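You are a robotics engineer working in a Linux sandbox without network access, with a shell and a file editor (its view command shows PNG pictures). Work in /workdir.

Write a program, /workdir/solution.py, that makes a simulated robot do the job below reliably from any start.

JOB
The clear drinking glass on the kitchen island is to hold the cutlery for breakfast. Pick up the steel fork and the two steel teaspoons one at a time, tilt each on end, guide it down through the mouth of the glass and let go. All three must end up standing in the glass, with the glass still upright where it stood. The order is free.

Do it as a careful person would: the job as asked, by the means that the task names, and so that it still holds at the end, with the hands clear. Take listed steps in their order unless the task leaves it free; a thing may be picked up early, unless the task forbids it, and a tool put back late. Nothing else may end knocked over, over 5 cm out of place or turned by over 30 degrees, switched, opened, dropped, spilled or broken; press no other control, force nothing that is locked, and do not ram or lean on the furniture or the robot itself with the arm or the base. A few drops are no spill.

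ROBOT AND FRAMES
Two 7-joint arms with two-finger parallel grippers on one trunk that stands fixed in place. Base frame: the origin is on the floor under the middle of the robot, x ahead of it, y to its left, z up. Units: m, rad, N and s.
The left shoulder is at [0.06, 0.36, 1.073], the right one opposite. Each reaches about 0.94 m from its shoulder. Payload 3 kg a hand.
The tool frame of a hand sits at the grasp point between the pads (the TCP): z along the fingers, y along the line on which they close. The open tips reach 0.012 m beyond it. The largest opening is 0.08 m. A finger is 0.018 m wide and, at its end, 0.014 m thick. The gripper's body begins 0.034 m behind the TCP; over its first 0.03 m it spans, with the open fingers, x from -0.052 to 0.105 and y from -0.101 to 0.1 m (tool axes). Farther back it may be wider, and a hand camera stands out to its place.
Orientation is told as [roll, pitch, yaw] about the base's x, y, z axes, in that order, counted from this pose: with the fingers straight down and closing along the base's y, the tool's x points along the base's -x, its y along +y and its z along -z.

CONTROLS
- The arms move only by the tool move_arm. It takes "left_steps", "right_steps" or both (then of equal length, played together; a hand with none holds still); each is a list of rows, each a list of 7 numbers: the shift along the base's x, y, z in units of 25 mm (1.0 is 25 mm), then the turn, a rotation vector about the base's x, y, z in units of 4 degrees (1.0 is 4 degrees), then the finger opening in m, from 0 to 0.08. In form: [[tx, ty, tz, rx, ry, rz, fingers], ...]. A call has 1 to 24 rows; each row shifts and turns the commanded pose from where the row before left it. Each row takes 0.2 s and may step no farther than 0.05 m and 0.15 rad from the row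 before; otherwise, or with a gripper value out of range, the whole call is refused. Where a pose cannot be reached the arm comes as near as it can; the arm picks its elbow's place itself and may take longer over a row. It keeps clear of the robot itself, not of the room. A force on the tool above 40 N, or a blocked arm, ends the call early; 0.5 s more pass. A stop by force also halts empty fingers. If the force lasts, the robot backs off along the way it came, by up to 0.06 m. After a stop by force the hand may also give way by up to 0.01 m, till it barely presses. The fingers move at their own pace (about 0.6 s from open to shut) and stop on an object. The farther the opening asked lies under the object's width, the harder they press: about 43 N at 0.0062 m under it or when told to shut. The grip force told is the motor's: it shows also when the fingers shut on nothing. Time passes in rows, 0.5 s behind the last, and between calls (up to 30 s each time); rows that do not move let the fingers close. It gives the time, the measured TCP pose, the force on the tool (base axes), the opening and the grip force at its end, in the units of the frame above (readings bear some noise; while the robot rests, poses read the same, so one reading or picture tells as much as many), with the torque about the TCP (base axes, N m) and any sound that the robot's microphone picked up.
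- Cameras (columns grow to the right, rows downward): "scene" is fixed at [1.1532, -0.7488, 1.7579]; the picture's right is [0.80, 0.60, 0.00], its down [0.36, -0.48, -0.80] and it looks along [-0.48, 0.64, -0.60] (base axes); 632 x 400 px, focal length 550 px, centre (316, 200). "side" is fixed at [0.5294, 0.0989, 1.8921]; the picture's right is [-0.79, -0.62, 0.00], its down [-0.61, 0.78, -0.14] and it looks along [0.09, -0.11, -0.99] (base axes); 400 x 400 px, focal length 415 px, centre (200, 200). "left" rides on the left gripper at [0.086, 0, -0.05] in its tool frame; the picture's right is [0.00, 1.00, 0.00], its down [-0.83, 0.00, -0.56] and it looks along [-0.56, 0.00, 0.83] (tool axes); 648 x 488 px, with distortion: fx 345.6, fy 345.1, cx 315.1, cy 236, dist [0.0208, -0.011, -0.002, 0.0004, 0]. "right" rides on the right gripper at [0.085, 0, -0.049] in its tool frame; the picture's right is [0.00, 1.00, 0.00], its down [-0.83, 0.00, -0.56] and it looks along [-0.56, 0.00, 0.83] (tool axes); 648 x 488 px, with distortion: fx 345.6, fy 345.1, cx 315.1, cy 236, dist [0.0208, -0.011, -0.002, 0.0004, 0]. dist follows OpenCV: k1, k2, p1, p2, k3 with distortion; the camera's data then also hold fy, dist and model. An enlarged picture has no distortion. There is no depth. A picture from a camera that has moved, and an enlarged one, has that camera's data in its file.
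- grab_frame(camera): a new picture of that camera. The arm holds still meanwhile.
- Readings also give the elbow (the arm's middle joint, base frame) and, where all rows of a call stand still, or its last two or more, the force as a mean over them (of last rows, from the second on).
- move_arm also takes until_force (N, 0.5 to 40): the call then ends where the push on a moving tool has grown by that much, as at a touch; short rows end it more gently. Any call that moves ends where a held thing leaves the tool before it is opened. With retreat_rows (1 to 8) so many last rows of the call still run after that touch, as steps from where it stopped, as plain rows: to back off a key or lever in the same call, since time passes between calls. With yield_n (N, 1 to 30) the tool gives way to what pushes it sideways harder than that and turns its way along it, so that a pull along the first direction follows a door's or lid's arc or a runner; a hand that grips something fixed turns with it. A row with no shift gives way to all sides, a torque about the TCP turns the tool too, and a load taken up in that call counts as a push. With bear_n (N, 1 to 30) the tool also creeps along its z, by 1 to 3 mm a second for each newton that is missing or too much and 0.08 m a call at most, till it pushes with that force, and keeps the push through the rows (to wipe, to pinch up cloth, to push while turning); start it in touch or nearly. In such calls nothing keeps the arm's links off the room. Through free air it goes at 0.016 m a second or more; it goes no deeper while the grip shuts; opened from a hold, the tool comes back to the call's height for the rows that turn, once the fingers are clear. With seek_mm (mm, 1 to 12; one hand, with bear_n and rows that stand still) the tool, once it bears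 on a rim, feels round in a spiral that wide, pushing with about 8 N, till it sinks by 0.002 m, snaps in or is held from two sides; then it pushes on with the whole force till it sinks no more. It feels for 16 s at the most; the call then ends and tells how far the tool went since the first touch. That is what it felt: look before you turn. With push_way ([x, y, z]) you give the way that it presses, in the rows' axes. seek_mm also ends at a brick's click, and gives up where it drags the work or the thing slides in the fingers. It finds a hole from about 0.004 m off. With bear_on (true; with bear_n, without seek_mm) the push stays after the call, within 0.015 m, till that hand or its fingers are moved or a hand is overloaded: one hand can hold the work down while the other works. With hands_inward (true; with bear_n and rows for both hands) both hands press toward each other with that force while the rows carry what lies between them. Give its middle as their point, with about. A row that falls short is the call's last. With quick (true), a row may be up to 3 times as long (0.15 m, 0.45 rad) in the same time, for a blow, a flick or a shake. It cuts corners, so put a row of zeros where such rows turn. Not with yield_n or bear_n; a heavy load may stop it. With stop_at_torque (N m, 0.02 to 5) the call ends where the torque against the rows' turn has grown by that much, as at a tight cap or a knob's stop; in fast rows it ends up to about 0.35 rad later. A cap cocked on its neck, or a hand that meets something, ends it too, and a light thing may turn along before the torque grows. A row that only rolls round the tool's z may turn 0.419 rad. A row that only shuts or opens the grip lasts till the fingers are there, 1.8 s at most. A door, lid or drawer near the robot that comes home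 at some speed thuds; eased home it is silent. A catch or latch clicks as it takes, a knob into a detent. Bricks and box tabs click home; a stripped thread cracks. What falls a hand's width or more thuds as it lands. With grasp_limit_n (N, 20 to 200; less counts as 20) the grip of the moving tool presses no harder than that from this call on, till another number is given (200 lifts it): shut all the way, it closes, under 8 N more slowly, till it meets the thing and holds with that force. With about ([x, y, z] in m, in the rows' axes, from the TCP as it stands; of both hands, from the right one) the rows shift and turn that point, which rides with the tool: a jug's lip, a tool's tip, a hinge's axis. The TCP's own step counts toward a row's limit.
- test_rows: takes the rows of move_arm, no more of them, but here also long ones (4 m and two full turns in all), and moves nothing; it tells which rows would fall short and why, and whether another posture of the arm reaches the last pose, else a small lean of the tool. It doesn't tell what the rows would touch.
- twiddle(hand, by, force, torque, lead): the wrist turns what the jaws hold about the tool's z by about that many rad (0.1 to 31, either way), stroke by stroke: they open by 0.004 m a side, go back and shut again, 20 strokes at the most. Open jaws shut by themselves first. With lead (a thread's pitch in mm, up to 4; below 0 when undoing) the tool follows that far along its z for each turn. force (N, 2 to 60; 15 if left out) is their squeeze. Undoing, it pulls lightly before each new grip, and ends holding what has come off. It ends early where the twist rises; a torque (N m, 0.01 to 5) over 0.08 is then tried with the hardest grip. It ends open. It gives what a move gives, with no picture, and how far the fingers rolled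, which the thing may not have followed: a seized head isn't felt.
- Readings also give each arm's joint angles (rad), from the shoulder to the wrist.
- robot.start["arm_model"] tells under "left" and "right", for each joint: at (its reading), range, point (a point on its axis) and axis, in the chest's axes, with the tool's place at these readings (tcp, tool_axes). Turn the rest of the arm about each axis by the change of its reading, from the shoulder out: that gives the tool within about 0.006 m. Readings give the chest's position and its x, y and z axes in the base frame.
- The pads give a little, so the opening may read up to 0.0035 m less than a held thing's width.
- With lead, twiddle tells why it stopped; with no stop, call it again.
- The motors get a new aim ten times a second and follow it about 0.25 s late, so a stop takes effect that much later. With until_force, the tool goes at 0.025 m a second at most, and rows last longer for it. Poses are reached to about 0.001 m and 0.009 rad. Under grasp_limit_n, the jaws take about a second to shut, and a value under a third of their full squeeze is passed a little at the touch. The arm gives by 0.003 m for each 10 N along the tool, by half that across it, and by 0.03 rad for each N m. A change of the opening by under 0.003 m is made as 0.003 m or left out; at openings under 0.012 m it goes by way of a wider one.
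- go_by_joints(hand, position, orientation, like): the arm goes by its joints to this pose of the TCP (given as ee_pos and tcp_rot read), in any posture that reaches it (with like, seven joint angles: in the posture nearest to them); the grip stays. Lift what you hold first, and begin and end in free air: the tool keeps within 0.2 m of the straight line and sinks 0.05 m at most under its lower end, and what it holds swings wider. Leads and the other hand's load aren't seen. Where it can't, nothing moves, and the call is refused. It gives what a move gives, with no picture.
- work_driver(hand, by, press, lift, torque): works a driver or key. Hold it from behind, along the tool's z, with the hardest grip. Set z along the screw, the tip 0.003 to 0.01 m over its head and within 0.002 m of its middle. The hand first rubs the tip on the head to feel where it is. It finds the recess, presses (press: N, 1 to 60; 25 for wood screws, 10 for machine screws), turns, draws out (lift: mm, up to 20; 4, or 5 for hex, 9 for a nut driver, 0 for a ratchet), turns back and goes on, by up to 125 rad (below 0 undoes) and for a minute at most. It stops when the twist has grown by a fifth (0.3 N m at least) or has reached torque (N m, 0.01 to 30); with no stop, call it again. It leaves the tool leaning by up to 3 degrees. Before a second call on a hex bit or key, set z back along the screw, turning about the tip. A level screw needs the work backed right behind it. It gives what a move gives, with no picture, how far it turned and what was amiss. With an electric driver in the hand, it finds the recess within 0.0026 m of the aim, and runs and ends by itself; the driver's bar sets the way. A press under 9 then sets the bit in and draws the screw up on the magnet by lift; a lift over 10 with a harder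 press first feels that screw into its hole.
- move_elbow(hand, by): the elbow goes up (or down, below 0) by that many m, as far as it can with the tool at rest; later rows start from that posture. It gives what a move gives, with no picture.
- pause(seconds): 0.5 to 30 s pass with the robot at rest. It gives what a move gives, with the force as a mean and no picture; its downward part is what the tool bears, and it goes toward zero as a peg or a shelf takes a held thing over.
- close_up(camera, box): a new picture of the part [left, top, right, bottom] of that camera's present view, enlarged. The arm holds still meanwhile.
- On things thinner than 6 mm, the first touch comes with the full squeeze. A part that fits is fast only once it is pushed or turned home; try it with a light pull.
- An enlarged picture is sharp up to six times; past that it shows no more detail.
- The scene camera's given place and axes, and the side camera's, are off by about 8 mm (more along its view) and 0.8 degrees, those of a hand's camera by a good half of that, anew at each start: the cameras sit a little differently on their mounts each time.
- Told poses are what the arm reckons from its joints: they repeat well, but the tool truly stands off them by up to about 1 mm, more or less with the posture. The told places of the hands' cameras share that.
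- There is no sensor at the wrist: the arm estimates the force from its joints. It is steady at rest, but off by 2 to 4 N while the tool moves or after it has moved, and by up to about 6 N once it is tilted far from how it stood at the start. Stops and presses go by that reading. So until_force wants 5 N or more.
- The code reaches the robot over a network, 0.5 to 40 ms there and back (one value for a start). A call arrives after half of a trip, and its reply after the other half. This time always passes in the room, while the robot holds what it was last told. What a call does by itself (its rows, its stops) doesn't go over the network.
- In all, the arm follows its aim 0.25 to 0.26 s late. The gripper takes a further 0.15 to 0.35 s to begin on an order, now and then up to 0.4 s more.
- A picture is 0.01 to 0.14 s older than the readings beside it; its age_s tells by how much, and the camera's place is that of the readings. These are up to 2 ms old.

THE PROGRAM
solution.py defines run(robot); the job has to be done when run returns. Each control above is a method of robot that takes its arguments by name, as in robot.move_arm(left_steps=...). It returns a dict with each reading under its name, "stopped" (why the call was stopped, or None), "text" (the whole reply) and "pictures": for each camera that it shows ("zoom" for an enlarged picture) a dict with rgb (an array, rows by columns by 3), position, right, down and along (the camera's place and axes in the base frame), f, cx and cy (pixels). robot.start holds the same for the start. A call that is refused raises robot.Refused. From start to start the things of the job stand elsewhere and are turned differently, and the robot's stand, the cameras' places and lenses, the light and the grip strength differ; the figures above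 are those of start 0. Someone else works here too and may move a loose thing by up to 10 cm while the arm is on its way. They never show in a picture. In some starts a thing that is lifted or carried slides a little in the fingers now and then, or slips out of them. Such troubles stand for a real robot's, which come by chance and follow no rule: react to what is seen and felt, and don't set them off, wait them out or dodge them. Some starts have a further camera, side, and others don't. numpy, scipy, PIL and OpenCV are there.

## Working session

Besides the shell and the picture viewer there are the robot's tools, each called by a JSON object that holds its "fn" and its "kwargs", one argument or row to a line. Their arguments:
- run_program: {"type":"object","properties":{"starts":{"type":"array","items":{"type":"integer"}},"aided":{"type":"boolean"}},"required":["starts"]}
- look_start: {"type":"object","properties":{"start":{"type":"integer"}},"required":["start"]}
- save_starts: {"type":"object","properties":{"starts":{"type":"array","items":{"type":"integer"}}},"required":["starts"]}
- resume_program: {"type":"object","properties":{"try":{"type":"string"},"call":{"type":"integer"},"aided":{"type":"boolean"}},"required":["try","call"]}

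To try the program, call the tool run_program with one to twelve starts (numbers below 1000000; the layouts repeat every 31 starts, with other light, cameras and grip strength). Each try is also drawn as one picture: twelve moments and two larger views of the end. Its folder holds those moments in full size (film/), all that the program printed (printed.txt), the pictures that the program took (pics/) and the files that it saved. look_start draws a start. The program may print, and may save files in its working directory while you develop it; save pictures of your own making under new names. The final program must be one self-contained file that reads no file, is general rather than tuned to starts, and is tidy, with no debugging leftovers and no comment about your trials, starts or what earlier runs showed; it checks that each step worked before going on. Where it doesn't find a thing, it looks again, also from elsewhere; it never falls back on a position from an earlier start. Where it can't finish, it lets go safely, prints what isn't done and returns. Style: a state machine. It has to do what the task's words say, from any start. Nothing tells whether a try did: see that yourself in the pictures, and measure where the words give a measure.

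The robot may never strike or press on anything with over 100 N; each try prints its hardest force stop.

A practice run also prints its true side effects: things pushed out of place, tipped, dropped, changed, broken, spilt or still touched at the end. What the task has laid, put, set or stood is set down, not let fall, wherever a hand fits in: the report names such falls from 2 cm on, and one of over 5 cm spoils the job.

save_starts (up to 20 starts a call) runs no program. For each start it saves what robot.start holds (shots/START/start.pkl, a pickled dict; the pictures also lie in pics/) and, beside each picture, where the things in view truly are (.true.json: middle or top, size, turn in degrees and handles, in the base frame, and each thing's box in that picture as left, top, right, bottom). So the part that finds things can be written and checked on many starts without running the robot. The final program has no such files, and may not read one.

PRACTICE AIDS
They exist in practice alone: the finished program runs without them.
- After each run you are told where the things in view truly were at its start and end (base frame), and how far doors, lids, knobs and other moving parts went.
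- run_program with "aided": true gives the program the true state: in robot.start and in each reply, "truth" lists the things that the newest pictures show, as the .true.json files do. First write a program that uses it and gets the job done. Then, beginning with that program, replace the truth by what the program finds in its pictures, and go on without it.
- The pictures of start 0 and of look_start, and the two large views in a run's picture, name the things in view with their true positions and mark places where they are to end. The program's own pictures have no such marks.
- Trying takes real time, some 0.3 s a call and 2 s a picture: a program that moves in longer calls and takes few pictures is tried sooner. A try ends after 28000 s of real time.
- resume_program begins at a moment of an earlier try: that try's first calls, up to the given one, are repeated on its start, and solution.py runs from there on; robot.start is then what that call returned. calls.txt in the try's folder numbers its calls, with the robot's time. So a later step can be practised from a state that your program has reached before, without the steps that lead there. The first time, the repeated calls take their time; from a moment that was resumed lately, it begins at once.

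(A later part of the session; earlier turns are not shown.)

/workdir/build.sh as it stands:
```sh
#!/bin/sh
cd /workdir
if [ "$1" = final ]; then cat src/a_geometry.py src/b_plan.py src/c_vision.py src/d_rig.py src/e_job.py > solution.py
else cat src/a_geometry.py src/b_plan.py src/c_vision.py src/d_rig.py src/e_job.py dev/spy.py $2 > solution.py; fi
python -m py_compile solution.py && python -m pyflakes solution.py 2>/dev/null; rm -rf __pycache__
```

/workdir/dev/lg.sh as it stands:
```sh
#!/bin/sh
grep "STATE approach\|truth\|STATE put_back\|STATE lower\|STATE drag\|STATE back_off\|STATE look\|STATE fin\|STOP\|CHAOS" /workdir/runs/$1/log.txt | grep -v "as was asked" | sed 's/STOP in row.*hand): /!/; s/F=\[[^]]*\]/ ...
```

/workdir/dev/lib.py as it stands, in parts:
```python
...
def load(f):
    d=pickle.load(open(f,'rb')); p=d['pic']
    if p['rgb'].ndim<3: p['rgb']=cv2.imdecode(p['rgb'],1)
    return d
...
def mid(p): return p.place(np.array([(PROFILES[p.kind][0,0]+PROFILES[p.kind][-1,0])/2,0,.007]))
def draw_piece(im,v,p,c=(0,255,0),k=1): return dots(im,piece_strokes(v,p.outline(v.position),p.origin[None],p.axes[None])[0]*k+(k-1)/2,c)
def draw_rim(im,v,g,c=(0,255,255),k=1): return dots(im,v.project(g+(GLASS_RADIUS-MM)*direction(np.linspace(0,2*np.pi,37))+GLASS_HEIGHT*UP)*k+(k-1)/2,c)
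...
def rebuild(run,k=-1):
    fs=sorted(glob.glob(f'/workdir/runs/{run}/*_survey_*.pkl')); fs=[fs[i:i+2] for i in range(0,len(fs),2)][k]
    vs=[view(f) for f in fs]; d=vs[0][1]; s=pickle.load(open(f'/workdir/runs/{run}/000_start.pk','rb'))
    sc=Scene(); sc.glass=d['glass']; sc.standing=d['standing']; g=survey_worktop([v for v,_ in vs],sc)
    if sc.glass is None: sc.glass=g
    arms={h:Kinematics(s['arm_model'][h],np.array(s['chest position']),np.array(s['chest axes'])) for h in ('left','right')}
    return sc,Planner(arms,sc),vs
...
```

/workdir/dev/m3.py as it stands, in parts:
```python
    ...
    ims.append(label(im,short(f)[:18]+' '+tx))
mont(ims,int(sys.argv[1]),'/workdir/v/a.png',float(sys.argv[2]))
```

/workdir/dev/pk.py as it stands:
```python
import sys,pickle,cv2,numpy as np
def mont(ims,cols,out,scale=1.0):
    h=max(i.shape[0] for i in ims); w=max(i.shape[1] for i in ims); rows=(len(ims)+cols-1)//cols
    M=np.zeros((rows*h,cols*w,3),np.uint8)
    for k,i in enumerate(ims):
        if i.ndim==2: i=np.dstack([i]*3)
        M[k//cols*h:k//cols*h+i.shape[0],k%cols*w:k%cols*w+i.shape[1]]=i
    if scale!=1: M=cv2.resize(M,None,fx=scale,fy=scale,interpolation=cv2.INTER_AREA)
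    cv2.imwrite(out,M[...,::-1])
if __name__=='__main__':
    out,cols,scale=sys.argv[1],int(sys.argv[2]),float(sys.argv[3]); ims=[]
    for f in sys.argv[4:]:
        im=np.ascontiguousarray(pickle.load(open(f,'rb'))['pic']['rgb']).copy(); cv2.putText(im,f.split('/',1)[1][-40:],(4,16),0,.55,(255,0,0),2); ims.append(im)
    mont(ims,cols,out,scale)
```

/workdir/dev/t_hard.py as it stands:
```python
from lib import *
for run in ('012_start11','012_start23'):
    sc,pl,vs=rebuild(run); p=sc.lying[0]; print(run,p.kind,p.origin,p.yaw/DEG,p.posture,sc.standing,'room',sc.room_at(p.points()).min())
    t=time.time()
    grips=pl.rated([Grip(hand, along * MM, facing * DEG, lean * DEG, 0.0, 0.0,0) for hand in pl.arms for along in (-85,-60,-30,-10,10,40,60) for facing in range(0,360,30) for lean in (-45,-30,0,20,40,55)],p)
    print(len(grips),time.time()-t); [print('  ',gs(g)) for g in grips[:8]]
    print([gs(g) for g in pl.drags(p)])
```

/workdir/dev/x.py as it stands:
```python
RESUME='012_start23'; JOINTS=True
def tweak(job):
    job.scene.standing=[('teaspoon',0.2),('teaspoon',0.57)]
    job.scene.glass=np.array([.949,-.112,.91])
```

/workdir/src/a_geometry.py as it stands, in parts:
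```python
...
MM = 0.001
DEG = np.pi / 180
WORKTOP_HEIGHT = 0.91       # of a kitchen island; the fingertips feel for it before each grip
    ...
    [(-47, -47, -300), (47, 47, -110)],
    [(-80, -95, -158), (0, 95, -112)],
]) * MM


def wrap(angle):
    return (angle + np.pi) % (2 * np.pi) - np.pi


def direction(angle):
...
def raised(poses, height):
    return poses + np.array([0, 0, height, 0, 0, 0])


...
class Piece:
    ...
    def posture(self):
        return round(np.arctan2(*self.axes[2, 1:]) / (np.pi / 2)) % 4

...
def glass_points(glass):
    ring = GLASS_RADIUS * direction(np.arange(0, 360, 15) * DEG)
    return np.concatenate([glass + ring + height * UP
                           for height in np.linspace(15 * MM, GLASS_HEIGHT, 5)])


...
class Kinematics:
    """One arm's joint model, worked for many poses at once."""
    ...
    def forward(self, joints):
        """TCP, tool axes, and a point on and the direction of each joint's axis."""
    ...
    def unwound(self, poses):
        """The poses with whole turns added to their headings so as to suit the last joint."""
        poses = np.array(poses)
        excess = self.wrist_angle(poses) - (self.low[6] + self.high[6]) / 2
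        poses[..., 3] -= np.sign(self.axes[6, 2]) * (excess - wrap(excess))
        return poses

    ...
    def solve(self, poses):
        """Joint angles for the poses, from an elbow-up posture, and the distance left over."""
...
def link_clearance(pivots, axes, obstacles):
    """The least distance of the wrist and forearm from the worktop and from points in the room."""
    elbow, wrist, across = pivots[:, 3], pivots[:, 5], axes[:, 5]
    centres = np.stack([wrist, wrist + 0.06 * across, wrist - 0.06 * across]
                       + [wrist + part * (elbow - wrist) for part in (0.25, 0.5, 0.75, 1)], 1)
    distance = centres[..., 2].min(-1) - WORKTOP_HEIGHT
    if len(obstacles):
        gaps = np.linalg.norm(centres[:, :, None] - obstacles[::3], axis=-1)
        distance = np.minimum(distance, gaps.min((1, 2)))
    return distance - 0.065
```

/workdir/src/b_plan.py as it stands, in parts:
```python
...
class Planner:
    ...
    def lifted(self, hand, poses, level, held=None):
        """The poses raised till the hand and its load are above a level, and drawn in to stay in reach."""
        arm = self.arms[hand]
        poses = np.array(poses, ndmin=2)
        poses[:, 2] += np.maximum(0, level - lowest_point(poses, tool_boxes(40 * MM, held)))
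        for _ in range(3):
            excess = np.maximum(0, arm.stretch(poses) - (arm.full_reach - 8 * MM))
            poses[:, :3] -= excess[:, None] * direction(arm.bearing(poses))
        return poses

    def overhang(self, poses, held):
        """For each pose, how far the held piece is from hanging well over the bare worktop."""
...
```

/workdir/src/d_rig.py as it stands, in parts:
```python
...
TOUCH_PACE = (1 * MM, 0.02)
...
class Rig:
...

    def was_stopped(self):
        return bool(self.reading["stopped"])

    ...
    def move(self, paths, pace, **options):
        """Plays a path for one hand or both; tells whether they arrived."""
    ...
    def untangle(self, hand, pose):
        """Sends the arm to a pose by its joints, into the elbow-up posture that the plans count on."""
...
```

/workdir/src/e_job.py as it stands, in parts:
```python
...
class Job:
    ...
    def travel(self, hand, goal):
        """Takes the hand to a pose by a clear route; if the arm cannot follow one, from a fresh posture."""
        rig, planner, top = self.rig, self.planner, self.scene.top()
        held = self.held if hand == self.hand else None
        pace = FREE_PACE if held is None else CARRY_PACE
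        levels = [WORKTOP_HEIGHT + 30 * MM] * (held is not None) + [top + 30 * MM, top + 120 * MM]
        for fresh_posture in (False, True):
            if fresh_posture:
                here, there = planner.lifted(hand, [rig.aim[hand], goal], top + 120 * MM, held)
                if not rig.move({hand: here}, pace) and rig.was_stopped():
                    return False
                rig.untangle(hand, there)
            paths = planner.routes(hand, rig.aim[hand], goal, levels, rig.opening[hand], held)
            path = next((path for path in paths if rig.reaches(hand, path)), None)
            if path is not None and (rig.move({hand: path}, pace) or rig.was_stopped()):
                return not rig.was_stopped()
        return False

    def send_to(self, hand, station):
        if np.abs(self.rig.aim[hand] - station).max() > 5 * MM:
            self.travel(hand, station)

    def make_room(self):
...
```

```bash
cd /workdir && grep -v "as was asked" runs/014_start23/log.txt | sed 's/F=\[[^]]*\]//; s/  */ /g' | cut -c1-200 | head -20
```

```text
STATE survey 
 [1] test: right hand would fall short: row 2, 3, 4, 5, 6, 7, 8, 9, 10, 11, 12, 13, 14, 15, 16 (row 2: joint 1 at its end (1 is at the shoulder); short by 0.013 m and 0.122 rad; another posture of the
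 [2] test: right hand would fall short: row 2, 3, 4, 5, 6, 7, 8, 9, 10, 11, 12 (row 2: joint 1 at its end (1 is at the shoulder); short by 0.014 m and 0.14 rad; another posture of the arm reaches the 
 [4] t=385.9 r move n=17 [ 0.6581 -0.0801 1.219 ] h=-90 l=0 r=0 gap=19.9 J=[2.779, -0.958, -1.466, 1.124, -1.038, 1.904, -0.684] ik=[ 0.44 0.36 -0. 1.2 -0. 1.58 -1.13] 
 truth ('fork', (0.792, 0.077, 0.921), 20.0, 0)
 truth ('teaspoon', (0.95, -0.11, 0.985), -164.0, 118)
 truth ('teaspoon', (0.964, -0.109, 0.978), -165.0, 56)
 truth ('tumbler', (0.949, -0.112, 0.956), 68.0, 0)
 [5] t=389.6 r move n=16 [ 0.5699 -0.1899 1.3402] h=180 l=-4 r=0 gap=19.9 J=[2.234, -0.716, -1.176, 1.367, -0.78, 1.936, 0.812] ik=[ 0.33 -0.03 0. 1.42 -0.03 1.68 0.33] 
 [7] t=392.0 l move n=9 [0.5695 0.1886 1.3398] h=180 l=-4 r=0 gap=20.6 J=[-0.216, -0.04, 0.532, 1.428, -0.003, 1.679, 0.316] ik=[ 0.33 -0.03 0. 1.43 -0.02 1.68 0.33] 
STATE choose 
STATE approach fork [0.786 0.078] 20 P0 right s=-25 f=0 l=34 r=0 c=0.03 o=28 
 [11] t=403.4 l move n=9 [0.4195 0.4795 1.3394] h=151 l=-0 r=0 gap=20.6 J=[-0.349, -0.473, 0.017, 1.85, 0.012, 1.763, -0.829] ik=[-0.32 -0.47 -0. 1.85 0. 1.76 -0.82] 
 [13] t=408.3 r move n=16 [ 0.6724 -0.0526 1.2003] h=-73 l=16 r=0 gap=27.9 J=[1.056, 0.661, -0.883, 1.004, 0.209, 1.677, -1.553] ik=[ 0.56 0.52 -0.02 1. -0.27 1.68 -1.34] 
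 [14] t=412.0 r move n=15 [0.7626 0.0677 1.0396] h=20 l=34 r=0 gap=27.9 J=[0.874, 0.7, -0.414, 1.403, 0.234, 0.51, -3.04] ik=[ 0.6 0.66 -0.06 1.41 -0.15 0.5 -2.82] 
STATE descend 
 [16] t=414.0 r move n=6 [0.7685 0.0661 0.9509] h=20 l=34 r=0 gap=27.9 J=[0.826, 0.824, -0.349, 1.414, 0.237, 0.368, -3.03] ik=[ 0.61 0.79 -0.09 1.42 -0.16 0.36 -2.79] 
STATE grasp 
 [18] t=415.4 r move n=3 [0.7667 0.0657 0.9296] h=20 l=34 r=0 gap=27.9 J=[0.831, 0.855, -0.353, 1.421, 0.283, 0.333, -3.067] ik=[ 0.62 0.82 -0.1 1.43 -0.15 0.32 -2.8 ] 
 [20] t=418.2 r move n=1 [0.7665 0.066 0.9266] h=20 l=34 r=0 gap=27.9 J=[0.829, 0.86, -0.349, 1.421, 0.279, 0.328, -3.063] ik=[ 0.62 0.82 -0.1 1.43 -0.15 0.32 -2.8 ] 
```

```bash
cd /workdir && python - <<'E'
def sub(f,a,b):
    s=open(f).read(); assert s.count(a)==1,(f,a,s.count(a)); open(f,'w').write(s.replace(a,b))
b='src/b_plan.py'; d='src/d_rig.py'; e='src/e_job.py'
sub(e,'''        if np.abs(self.rig.aim[hand] - station).max() > 5 * MM:
            self.travel(hand, station)
''','''        arrived = np.abs(self.rig.aim[hand] - station).max() < 5 * MM or self.travel(hand, station)
        if arrived and self.rig.is_twisted(hand):
            self.rig.untangle(hand, station)
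''')
sub(d,'''    def was_stopped(self):
''','''    def is_twisted(self, hand):
        """Whether the upper arm has rolled far; the shoulder then tends to run into its limit."""
        return abs(self.reading[f"{hand}_joint angles"][2]) > 0.8

    def was_stopped(self):
''')
E
./build.sh dev dev/x.py; grep -n -B3 -A3 "40 N" runs/012_start17/log.txt | sed 's/  */ /g' | cut -c1-200; grep -n -B3 "truth ('tumbler" runs/012_start19/log.txt | sed 's/  */ /g' | cut -c1-160 | tail -22
```

```text
282- [291] t=520.5 l move n=3 [0.7337 0.1158 0.9547] h=-119 l=34 r=-0 gap=8.1 F=[-2.2, 0.0, -1.7] | fork in tool [20 0 18] pitch 34 
283-STATE carry 
284- [293] t=525.1 l move n=19 [0.756 0.043 1.0475] h=-177 l=-27 r=8 gap=8.1 F=[0.1, 2.5, -1.6] | fork in tool [20 0 19] pitch 34 
285: [294] t=529.5 l move n=19 [ 0.7801 -0.0294 1.0583] h=126 l=-87 r=16 gap=8.1 F=[-0.7, 0.2, 1.7] | fork in tool [18 1 19] pitch 33 STOP in row 19 (left hand): the force on the tool passed its limit
286-STATE put_back 
287- [296] t=534.1 l move n=19 [0.7552 0.0429 1.0456] h=-176 l=-25 r=8 gap=0.0 F=[0.7, 0.0, 0.9] STOP in row 19 (left hand): the held thing left the tool; the commanded pose is now the 
288- truth ('fork', (0.801, 0.048, 0.921), -166.0, 0)
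393- truth ('teaspoon', (0.707, 0.07, 0.977), 179.0, 123)
394- truth ('teaspoon', (0.709, 0.073, 0.976), -141.0, 131)
395: truth ('tumbler', (0.694, 0.069, 0.956), 82.0, 0)
--
507- truth ('teaspoon', (0.709, 0.074, 0.976), -141.0, 131)
508- [510] t=837.6 l move n=11 [0.7858 0.2965 0.9354] h=64 l=34 r=-1 gap=27.6 F=[0.3, -0.3, -0.7] STOP in row 6 (left hand): the arm was blocked (forearm on som
509- truth ('teaspoon', (0.71, 0.074, 0.977), -141.0, 131)
510: truth ('tumbler', (0.695, 0.069, 0.956), 82.0, 0)
--
532-STATE grasp 
533- [530] t=873.5 l move n=3 [0.7842 0.2977 0.9349] h=63 l=34 r=0 gap=28.0 F=[-0.2, 1.0, -0.9] STOP in row 3 (left hand): the arm was blocked (forearm on somet
534- truth ('teaspoon', (0.709, 0.069, 0.977), 178.0, 123)
535: truth ('tumbler', (0.696, 0.069, 0.956), 82.0, 0)
--
552-STATE grasp 
553- [549] t=906.3 l move n=3 [0.7847 0.2979 0.9299] h=64 l=34 r=-0 gap=28.0 F=[0.1, 1.0, -1.1] 
554- truth ('teaspoon', (0.71, 0.069, 0.977), 179.0, 123)
555: truth ('tumbler', (0.696, 0.068, 0.956), 82.0, 0)
556- [550] t=908.4 l move n=11 [0.7845 0.2974 0.925 ] h=64 l=34 r=0 gap=28.0 F=[1.2, 0.5, -0.3] STOP in row 8 (left hand): the force on the tool changed by as m
557- truth ('teaspoon', (0.711, 0.066, 0.977), 179.0, 122)
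558- truth ('teaspoon', (0.713, 0.07, 0.977), -142.0, 131)
559: truth ('tumbler', (0.697, 0.066, 0.956), 81.0, 0)
```

{"fn": "resume_program", "kwargs": {
  "try": "012_start23",
  "call": 238,
  "aided": true
}}

```text
start 23: the program ran to its end; ended at 571 s after 113 calls; force stops 0; side effects: none; picture: runs/015_start23/film.png
truly, at the start (base frame, m): fork middle [0.787, 0.161, 0.921], turned -120.0 degrees; tumbler middle [0.949, -0.112, 0.956], turned 68.0 degrees; teaspoon middle [0.819, -0.164, 0.917], turned -100.0 degrees; teaspoon middle [0.765, -0.317, 0.917], turned 162.0 degrees
truly, at the end (base frame, m): fork middle [0.981, -0.118, 1.002], turned 178.0 degrees; tumbler middle [0.949, -0.112, 0.956], turned 68.0 degrees; teaspoon middle [0.974, -0.096, 0.988], turned 172.0 degrees; teaspoon middle [0.979, -0.109, 0.986], turned -126.0 degrees
truly, parts that move: island middle top drawer slides from 0 (shut) to 360 (open) mm: 0 at the start, 0 to 0 on the way, 0 at the end; island middle second drawer slides from 0 (shut) to 360 (open) mm: 0 at the start, 0 to 0 on the way, 0 at the end; island left drawer slides from 0 (shut) to 360 (open) mm: 0 at the start, 0 to 0 on the way, 0 at the end
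Done: the fork and both teaspoons stand in the glass.
```

```bash
cd /workdir && grep -v "as was asked\|truth\|test:" runs/015_start23/log.txt | sed 's/F=\[[^]]*\]//; s/  */ /g' | cut -c1-200 | head -12
```

```text
STATE survey 
 [4] t=385.7 r move n=17 [ 0.6585 -0.0804 1.2188] h=-90 l=-0 r=0 gap=19.9 J=[2.777, -0.963, -1.459, 1.126, -1.044, 1.904, -0.681] ik=[ 0.44 0.36 0. 1.2 -0. 1.58 -1.13] 
 [5] t=389.4 r move n=16 [ 0.5698 -0.1903 1.3403] h=180 l=-4 r=0 gap=19.9 J=[2.234, -0.717, -1.175, 1.367, -0.782, 1.936, 0.812] ik=[ 0.33 -0.03 0. 1.43 -0.03 1.68 0.33] 
 [6] t=393.3 r go_b n=0 [ 0.5708 -0.1899 1.3398] h=-180 l=-4 r=-0 gap=19.9 J=[0.449, -0.026, -0.117, 1.417, -0.024, 1.686, 0.328] ik=[ 0.33 -0.03 0. 1.42 -0.02 1.69 0.32] 
 [8] t=395.6 l move n=9 [0.5691 0.189 1.3394] h=-180 l=-4 r=-0 gap=20.6 J=[-0.182, -0.037, 0.499, 1.426, -0.007, 1.682, 0.321] ik=[ 0.33 -0.03 0. 1.43 -0.03 1.68 0.33] 
STATE choose 
STATE approach fork [0.786 0.077] 20 P0 right s=-25 f=0 l=34 r=0 c=0.03 o=28 
 [12] t=405.2 l move n=9 [0.4188 0.4793 1.3402] h=152 l=-0 r=0 gap=20.6 J=[-0.323, -0.476, -0.002, 1.854, 0.007, 1.761, -0.822] ik=[-0.32 -0.48 -0. 1.85 0.01 1.76 -0.82] 
 [14] t=409.0 r move n=16 [ 0.6726 -0.0522 1.2012] h=-73 l=16 r=-0 gap=27.9 J=[0.511, 0.531, 0.065, 0.99, -0.307, 1.696, -1.325] ik=[ 0.56 0.53 -0.02 0.99 -0.27 1.69 -1.34] 
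 [15] t=412.6 r move n=15 [0.762 0.0682 1.0401] h=20 l=34 r=0 gap=27.9 J=[0.312, 0.684, 0.318, 1.386, -0.545, 0.557, -2.608] ik=[ 0.61 0.65 -0.07 1.41 -0.16 0.5 -2.81] 
STATE descend 
 [17] t=414.7 r move n=6 [0.7674 0.0676 0.9505] h=20 l=34 r=0 gap=27.9 J=[0.368, 0.806, 0.22, 1.393, -0.576, 0.415, -2.553] ik=[ 0.61 0.79 -0.09 1.42 -0.15 0.35 -2.8 ] 
```

```bash
cd /workdir && dev/lg.sh 015_start23 170; grep -n "blocked" runs/*/log.txt | sed 's/  */ /g' | cut -c1-220; grep "STATE approach" runs/012_start19/log.txt | tail -7
```

```text
  ('fork', (0.792, 0.077, 0.921), 20.0, 0)
  ('sp', (0.95, -0.11, 0.985), -164.0, 118)
  ('sp', (0.964, -0.109, 0.978), -165.0, 56)
  ('tumbler', (0.949, -0.112, 0.956), 68.0, 0)
approach fork [0.786 0.077] 20 P0 right s=-25 f=0 l=34 r=0 c=0.03 o=28 
 [25] t=424.3 r move n=17 [0.781 0.025 1.002] h=-14 l=20 r=0 gap=0.0 J=[0.454, 0.852, 0.141, 1.04, -0.417, 1.033, -2.18] ik=[ 0.58 0.84 -0.07 1.05 -0.24 1.01 -2.25] !the 
  ('fork', (0.799, 0.035, 0.921), -5.0, 0)
put_back 
back_off 
approach fork [0.793 0.037] -4 P0 right s=-25 f=0 l=34 r=0 c=0.03 o=28 
 [47] t=463.8 r move n=3 [0.780 0.037 0.956] h=-4 l=34 r=-0 gap=0.0 J=[0.459, 0.801, 0.106, 1.318, -0.703, 0.63, -2.058] ik=[ 0.67 0.8 -0.18 1.34 -0.41 0.56 -2.2 ] | fork
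back_off 
  ('fork', (0.798, 0.034, 0.921), -3.0, 0)
approach fork [0.792 0.036] -3 P0 right s=-25 f=0 l=34 r=0 c=0.03 o=28 
 [69] t=503.3 r move n=3 [0.776 0.035 0.956] h=-3 l=34 r=-0 gap=0.0 J=[0.445, 0.785, 0.12, 1.347, -0.717, 0.614, -2.063] ik=[ 0.67 0.78 -0.19 1.38 -0.41 0.54 -2.21] | for
back_off 
  ('fork', (0.794, 0.035, 0.921), -3.0, 0)
approach fork [0.788 0.036] -2 P0 right s=-25 f=0 l=34 r=0 c=0.03 o=28 
lower 
  ('sp', (0.961, -0.103, 0.977), -161.0, 130)
  ('sp', (0.972, -0.109, 0.983), -153.0, 64)
  ('fork', (0.981, -0.118, 1.002), 178.0, 59)
  ('sp', (0.974, -0.096, 0.988), 172.0, 109)
  ('sp', (0.979, -0.109, 0.986), -126.0, 73)
finish 
runs/012_start19/log.txt:392: [383] t=618.5 l move n=3 [0.7595 0.2979 0.9362] h=82 l=34 r=0 gap=28.0 F=[0.6, -0.8, 0.0] STOP in row 3 (left hand): the arm was blocked (forearm on something outside); the comm 
runs/012_start19/log.txt:508: [510] t=837.6 l move n=11 [0.7858 0.2965 0.9354] h=64 l=34 r=-1 gap=27.6 F=[0.3, -0.3, -0.7] STOP in row 6 (left hand): the arm was blocked (forearm on something outside); the comm 
runs/012_start19/log.txt:511: [511] t=840.1 l move n=17 [0.7867 0.2962 0.9357] h=63 l=34 r=-2 gap=27.6 F=[0.7, -0.2, -1.1] STOP in row 11 (left hand): the arm was blocked (forearm on something outside); the com 
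runs/012_start19/log.txt:513: [512] t=842.9 l move n=18 [0.7877 0.2963 0.9354] h=64 l=34 r=-2 gap=27.6 F=[-0.2, 0.5, -1.0] STOP in row 12 (left hand): the arm was blocked (forearm on something outside); the com 
runs/012_start19/log.txt:533: [530] t=873.5 l move n=3 [0.7842 0.2977 0.9349] h=63 l=34 r=0 gap=28.0 F=[-0.2, 1.0, -0.9] STOP in row 3 (left hand): the arm was blocked (forearm on something outside); the comm 
STATE approach fork [0.766 0.308] 77 P3 left s=6 f=0 l=20 r=0 c=0.51 o=24 -> [0.80356506 0.31217486] 60
STATE approach fork [0.804 0.312] 60 P3 left s=-25 f=0 l=34 r=0 c=0.51 o=28 
STATE approach fork [0.794 0.32 ] 64 P2 left s=-25 f=0 l=34 r=0 c=0.15 o=28 
STATE approach fork [0.782 0.309] 66 P0 left s=-25 f=0 l=34 r=0 c=0.71 o=28 
STATE approach fork [0.781 0.31 ] 66 P0 left s=-25 f=0 l=34 r=0 c=0.70 o=28 
STATE approach fork [0.792 0.314] 63 P0 left s=-25 f=0 l=34 r=0 c=0.64 o=28 
STATE approach fork [0.762 0.372] -81 P0 left s=-25 f=0 l=34 r=0 c=0.52 o=28 
```

```bash
cd /workdir && cat > dev/x.py <<'E'
def run(robot):
    s=robot.start; print(s['left_joint angles'],s['left_ee_pos'],s['left_tcp_rot'],s['left_elbow'])
    for c in ('scene','side','right'):
        try: p=robot.grab_frame(camera=c)['pictures'][c]; _pickle.dump((p,{k:v for k,v in s.items() if k!='pictures'}),open(c+'.pk','wb'))
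        except Exception as e: print(c,e)
E
./build.sh dev dev/x.py
```

```text
(no output)
```

{"fn": "resume_program", "kwargs": {
  "try": "012_start19",
  "call": 510,
  "aided": true
}}

```text
start 19: the program ran to its end; ended at 838 s after 3 calls; force stops 0; side effects: tumbler is still touched; picture: runs/016_start19/film.png
truly, at the start (base frame, m): fork middle [0.83, 0.147, 0.921], turned -136.0 degrees; tumbler middle [0.693, 0.069, 0.956], turned 82.0 degrees; teaspoon middle [0.804, -0.059, 0.917], turned -158.0 degrees; teaspoon middle [0.665, -0.194, 0.917], turned -100.0 degrees
truly, at the end (base frame, m): fork middle [0.794, 0.319, 0.912], turned 64.0 degrees; tumbler middle [0.695, 0.069, 0.956], turned 82.0 degrees; teaspoon middle [0.708, 0.07, 0.977], turned 179.0 degrees; teaspoon middle [0.71, 0.074, 0.977], turned -141.0 degrees; ramekin middle [1.04, 0.411, 0.933], turned -90.0 degrees; island left drawer middle [0.778, 0.522, 0.752], slid to 0.0 (shut 0.0, open 0.36); island middle top drawer middle [0.778, 0.026, 0.752], slid to 0.0 (shut 0.0, open 0.36); kitchen scale tare button middle [1.024, 0.525, 0.929], slid to -0.0 (shut 0.0, open 0.002); kitchen scale middle [1.11, 0.58, 0.919], turned -90.0 degrees
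truly, parts that move: island middle top drawer slides from 0 (shut) to 360 (open) mm: 0 at the start, 0 to 0 on the way, 0 at the end; island right drawer slides from 0 (shut) to 360 (open) mm: 0 at the start, 0 to 0 on the way, 0 at the end; island middle second drawer slides from 0 (shut) to 360 (open) mm: 0 at the start, 0 to 0 on the way, 0 at the end; kitchen scale tare button slides from 0 (shut) to 2 (open) mm: -0 at the start, -0 to -0 on the way, -0 at the end; island left drawer slides from 0 (shut) to 360 (open) mm: 0 at the start, 0 to 0 on the way, 0 at the end; dial turns from 0 (shut) to 355 (open) degrees: 0 at the start, 0 to 0 on the way, 0 at the end
[-2.086, -1.108, 1.974, 1.593, 0.55, 0.813, -2.079] [0.7859, 0.2965, 0.9355] [0.028, 0.588, -2.016] [0.2731, 0.1388, 1.1849]
```

```bash
cd /workdir/dev && cat > t_link.py <<'E'
from lib import *
import re
s=pickle.load(open('/workdir/runs/012_start19/000_start.pk','rb'))
arms={h:Kinematics(s['arm_model'][h],np.array(s['chest position']),np.array(s['chest axes'])) for h in ('left','right')}
a=arms['left']; J=np.array([[-2.086, -1.108, 1.974, 1.593, 0.55, 0.813, -2.079]])
tcp,tool,piv,ax=a.forward(J); print(tcp,piv[0,3],piv[0,5],ax[0,5])
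g=np.array([.695,.069,.91]); P=np.repeat(glass_points(g),3,0)
print('actual',link_clearance(piv,ax,P))
pose=a.unwound(np.array([[.7858,.2965,.9354,64*DEG,34*DEG,0]])); j,_=a.solve(pose); _,_,piv,ax=a.forward(j); print('planned',j,piv[0,3],piv[0,5],link_clearance(piv,ax,P))
ims=[]
for c in ('scene','side'):
    try: p,r=pickle.load(open(f'/workdir/runs/016_start19/{c}.pk','rb'))
    except Exception: continue
    im=p['rgb'].copy(); _,_,piv,ax=a.forward(J); A=np.column_stack([p[n] for n in('right','down','along')])
    el,w,ac=piv[0,3],piv[0,5],ax[0,5]
    for cen in [w,w+.06*ac,w-.06*ac]+[w+k*(el-w) for k in(.25,.5,.75,1)]:
        l=(cen-p['position'])@A; cv2.circle(im,tuple((np.array([p['cx'],p['cy']])+p['f']*l[:2]/l[2]).astype(int)),int(p['f']*.065/l[2]),(0,255,0),1)
    ims.append(cv2.resize(im,None,fx=1.3,fy=1.3))
cv2.imwrite('/workdir/v/a.png',np.hstack(ims)[...,::-1])
E
python t_link.py
```

```text
[[0.78624546 0.29592916 0.93599617]] [0.27265813 0.13868967 1.18510611] [0.6473367  0.19705557 1.08266427] [-0.12191552  0.87286179  0.47249223]
actual [0.00519858]
planned [[ 0.32938942  0.64969318 -0.1742962   1.56658492 -0.62699819  0.87381075
  -1.42976162]] [0.3068959  0.29072983 1.27551122] [0.66125943 0.23981511 1.11389712] [0.06684198]
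```

View /workdir/v/a.png

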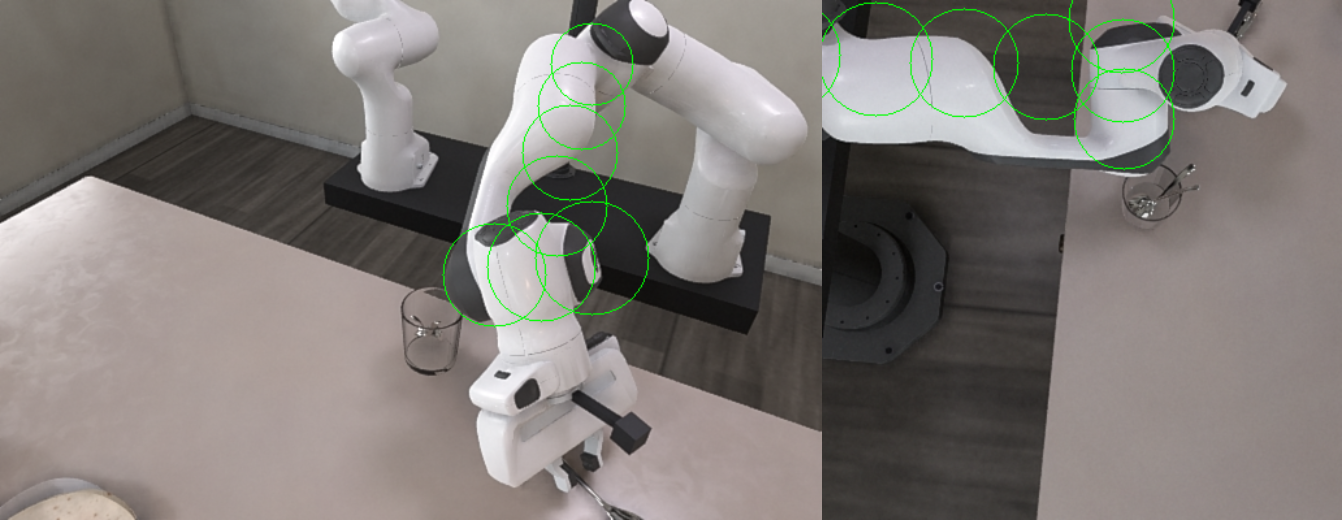

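```bash
cd /workdir && cat > dev/x.py <<'E'
def run(robot):
    s=robot.start; print(s['left_joint angles'],s['left_ee_pos'],s['left_elbow'])
    r=robot.move_arm(left_steps=[[0,0,1,0,0,0,.028]]*4); print(r['clock'],r['left_joint angles'],r['left_ee_pos'],r['left_elbow'])
    for k in range(2):
        r=robot.move_elbow(hand='left',by=0.3); print(r['clock'],r['left_joint angles'],r['left_ee_pos'],r['left_tcp_rot'],r['left_elbow'],r['stopped'],r['text'][:250])
    r=robot.move_arm(left_steps=[[0,0,-1,0,0,0,.028]]*4); print(r['clock'],r['left_joint angles'],r['left_ee_pos'],r['left_elbow'])
    for k in range(2):
        try: r=robot.move_elbow(hand='right',by=0.3); print(r['clock'],r['right_joint angles'],r['right_ee_pos'],r['right_elbow'],r['stopped'],r['text'][:250])
        except Exception as e: print('EX',e)
E
./build.sh dev dev/x.py; python -c "
import pickle;s=pickle.load(open('runs/012_start23/000_start.pk','rb'));print([s['arm_model'][h]['axis'][5] for h in ('left','right')])"
```

```text
[[0.4429, 0.8966, -0.0007], [0.0, 1.0, -0.0004]]
```

{"fn": "resume_program", "kwargs": {
  "try": "012_start19",
  "call": 510,
  "aided": true
}}

```text
start 19: the program ran to its end; ended at 846 s after 6 calls; force stops 0; side effects: none; picture: runs/017_start19/film.png
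truly, at the start (base frame, m): fork middle [0.83, 0.147, 0.921], turned -136.0 degrees; tumbler middle [0.693, 0.069, 0.956], turned 82.0 degrees; teaspoon middle [0.804, -0.059, 0.917], turned -158.0 degrees; teaspoon middle [0.665, -0.194, 0.917], turned -100.0 degrees
truly, at the end (base frame, m): fork middle [0.794, 0.319, 0.912], turned 64.0 degrees; tumbler middle [0.695, 0.069, 0.956], turned 82.0 degrees; teaspoon middle [0.708, 0.07, 0.977], turned 180.0 degrees; teaspoon middle [0.71, 0.074, 0.977], turned -141.0 degrees; ramekin middle [1.04, 0.411, 0.933], turned -90.0 degrees; island left drawer middle [0.778, 0.522, 0.752], slid to 0.0 (shut 0.0, open 0.36); island middle top drawer middle [0.778, 0.026, 0.752], slid to 0.0 (shut 0.0, open 0.36); kitchen scale middle [1.11, 0.58, 0.919], turned -90.0 degrees
truly, parts that move: island left drawer slides from 0 (shut) to 360 (open) mm: 0 at the start, 0 to 0 on the way, 0 at the end; island middle top drawer slides from 0 (shut) to 360 (open) mm: 0 at the start, 0 to 0 on the way, 0 at the end
[-2.086, -1.108, 1.974, 1.593, 0.55, 0.813, -2.079] [0.7859, 0.2965, 0.9355] [0.2731, 0.1388, 1.1849]
838.9 [-2.054, -0.995, 1.873, 1.539, 0.468, 0.962, -2.103] [0.7854, 0.2952, 1.035] [0.2588, 0.1499, 1.2248]
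840.5 [-2.443, -0.597, 2.506, 1.55, -0.278, 0.918, -1.691] [0.7857, 0.2961, 1.0343] [0.024, 0.59, -2.017] [0.2701, 0.2479, 1.2967] None clock: 840.5
left_ee_pos: [0.7857, 0.2961, 1.0343]
left_tcp_rot: [0.024, 0.59, -2.017]
left_force: [1.0, 0.9, -1.0]
left_moment: [-0.16, -0.2, 0.13]
left_finger_gap: 0.0276
left_grip_force: 0.0
left_joint angles: [-2.443, -0.597, 2.506, 1.55, -0.278,
841.5 [-2.567, -0.557, 2.669, 1.543, -0.393, 0.942, -1.63] [0.7857, 0.2959, 1.0347] [0.024, 0.588, -2.017] [0.2732, 0.267, 1.303] None clock: 841.5
left_ee_pos: [0.7857, 0.2959, 1.0347]
left_tcp_rot: [0.024, 0.588, -2.017]
left_force: [1.2, 1.3, -0.4]
left_moment: [-0.39, -0.2, 0.06]
left_finger_gap: 0.0276
left_grip_force: 0.1
left_joint angles: [-2.567, -0.557, 2.669, 1.543, -0.39
842.9 [-2.384, -0.771, 2.428, 1.614, -0.14, 0.738, -1.688] [0.7856, 0.2958, 0.9349] [0.2891, 0.2168, 1.2561]
845.0 [0.094, -0.501, -0.278, 1.85, -0.127, 1.777, -0.672] [0.4188, -0.4786, 1.339] [-0.0199, -0.3903, 1.3881] None clock: 845.0
left_ee_pos: [0.7855, 0.2962, 0.9349]
left_tcp_rot: [0.024, 0.588, -2.018]
left_force: [0.8, 0.6, -1.5]
left_moment: [-0.14, -0.24, 0.15]
left_finger_gap: 0.0276
left_grip_force: 0.1
left_joint angles: [-2.384, -0.77, 2.428, 1.616, -0.14
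845.8 [0.096, -0.501, -0.278, 1.85, -0.127, 1.777, -0.67] [0.4187, -0.4788, 1.339] [-0.0199, -0.3903, 1.3881] None clock: 845.8
left_ee_pos: [0.7855, 0.2961, 0.9348]
left_tcp_rot: [0.024, 0.588, -2.018]
left_force: [0.7, 0.6, -1.2]
left_moment: [-0.14, -0.22, 0.13]
left_finger_gap: 0.0276
left_grip_force: 0.0
left_joint angles: [-2.384, -0.77, 2.428, 1.616, -0.14
```

```bash
cd /workdir && python - <<'E'
def sub(f,a,b):
    s=open(f).read(); assert s.count(a)==1,(f,a,s.count(a)); open(f,'w').write(s.replace(a,b))
a='src/a_geometry.py'; b='src/b_plan.py'; d='src/d_rig.py'; e='src/e_job.py'
sub(e,'''        arrived = np.abs(self.rig.aim[hand] - station).max() < 5 * MM or self.travel(hand, station)
        if arrived and self.rig.is_twisted(hand):
            self.rig.untangle(hand, station)
''','''        if np.abs(self.rig.aim[hand] - station).max() > 5 * MM:
            self.travel(hand, station)
''')
sub(e,'''            if path is not None and (rig.move({hand: path}, pace) or rig.was_stopped()):
                return not rig.was_stopped()
''','''            if path is not None:
                arrived = rig.move({hand: path}, pace)
                if rig.was_stopped() or arrived and (fresh_posture or not rig.is_twisted(hand)):
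                    return arrived
''')
sub(e,'''"""Takes the hand to a pose by a clear route; if the arm cannot follow one, from a fresh posture."""''',
 '''"""Takes the hand to a pose by a clear route; anew from a fresh posture if the arm falls short or twists."""''')
sub(d,'''"""Whether the upper arm has rolled far; the shoulder then tends to run into its limit."""''',
 '''"""Whether the upper arm has rolled so far that the elbow and forearm are not where they were planned."""''')
sub(e,'''        for _ in range(3):
            rig.move({hand: raised(pose, -6 * MM)}, TOUCH_PACE, until_force=5)
            if rig.aim[hand][2] - pose[2] < 2.5 * MM:
                break
        rig.move({hand: raised(rig.aim[hand], 0.5 * MM)}, TOUCH_PACE)
''','''        for _ in range(2):
            rig.move({hand: raised(pose, -6 * MM)}, TOUCH_PACE, until_force=5)
            if rig.aim[hand][2] - pose[2] < 2.5 * MM:
                break
        rig.move({hand: raised(rig.aim[hand], 0.5 * MM)}, TOUCH_PACE)
''')
sub(a,'''    centres = np.stack([wrist, wrist + 0.06 * across, wrist - 0.06 * across]
                       + [wrist + part * (elbow - wrist) for part in (0.25, 0.5, 0.75, 1)], 1)
    distance = centres[..., 2].min(-1) - WORKTOP_HEIGHT
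    if len(obstacles):
        gaps = np.linalg.norm(centres[:, :, None] - obstacles[::3], axis=-1)
        distance = np.minimum(distance, gaps.min((1, 2)))
    return distance - 0.065
''','''    centres = np.stack([wrist + part * (elbow - wrist) + aside * across for part, aside in FOREARM_BALLS], 1)
    distance = centres[..., 2].min(-1) - WORKTOP_HEIGHT
    if len(obstacles):
        gaps = np.linalg.norm(centres[:, :, None] - obstacles[::3], axis=-1)
        distance = np.minimum(distance, gaps.min((1, 2)) - ELBOW_PLAY)
    return distance - FOREARM_RADIUS
''')
sub(a,'''    [(-80, -95, -158), (0, 95, -112)],
]) * MM
''','''    [(-80, -95, -158), (0, 95, -112)],
]) * MM

# The forearm as balls: the part of the way from wrist to elbow, and the offset along the wrist's axis.
FOREARM_BALLS = ((0, 0.04), (0, 0), (0, -0.07), (0.17, -0.065), (0.34, -0.05), (0.5, 0), (0.75, 0), (1, 0))
FOREARM_RADIUS = 65 * MM
ELBOW_PLAY = 20 * MM        # by which the forearm may pass otherwise, as the arm picks its elbow's place itself
''')
E
echo "JOINTS=True" > dev/x.py; ./build.sh dev dev/x.py; cd dev; python t_link.py; python t_hard.py | grep "^\['\|^\[\]"
```

```text
[[0.78624546 0.29592916 0.93599617]] [0.27265813 0.13868967 1.18510611] [0.6473367  0.19705557 1.08266427] [-0.12191552  0.87286179  0.47249223]
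actual [-0.02375438]
planned [[ 0.32938942  0.64969318 -0.1742962   1.56658492 -0.62699819  0.87381075
  -1.42976162]] [0.3068959  0.29072983 1.27551122] [0.66125943 0.23981511 1.11389712] [0.04041425]
['left s=10 f=140 l=50 r=0 o=0 c=6.10 -> [0.844 0.123] 133', 'left s=58 f=320 l=-30 r=0 o=0 c=6.95 -> [0.844 0.123] 133', 'left s=58 f=300 l=-30 r=0 o=0 c=7.44 -> [0.813 0.123] 133']
['left s=10 f=120 l=50 r=0 o=0 c=5.01 -> [0.844 0.045] -144', 'left s=58 f=120 l=40 r=0 o=0 c=4.94 -> [0.844 0.045] -144', 'left s=58 f=140 l=40 r=0 o=0 c=5.13 -> [0.85  0.076] -144', 'left s=58 f=120 l=50 r=0 o=0 c=6.55 -> [0.85  0.076] -144', 'right s=58 f=140 l=50 r=0 o=0 c=6.38 -> [0.85  0.076] -144', 'left s=58 f=100 l=40 r=0 o=0 c=6.99 -> [0.85  0.076] -144']
```

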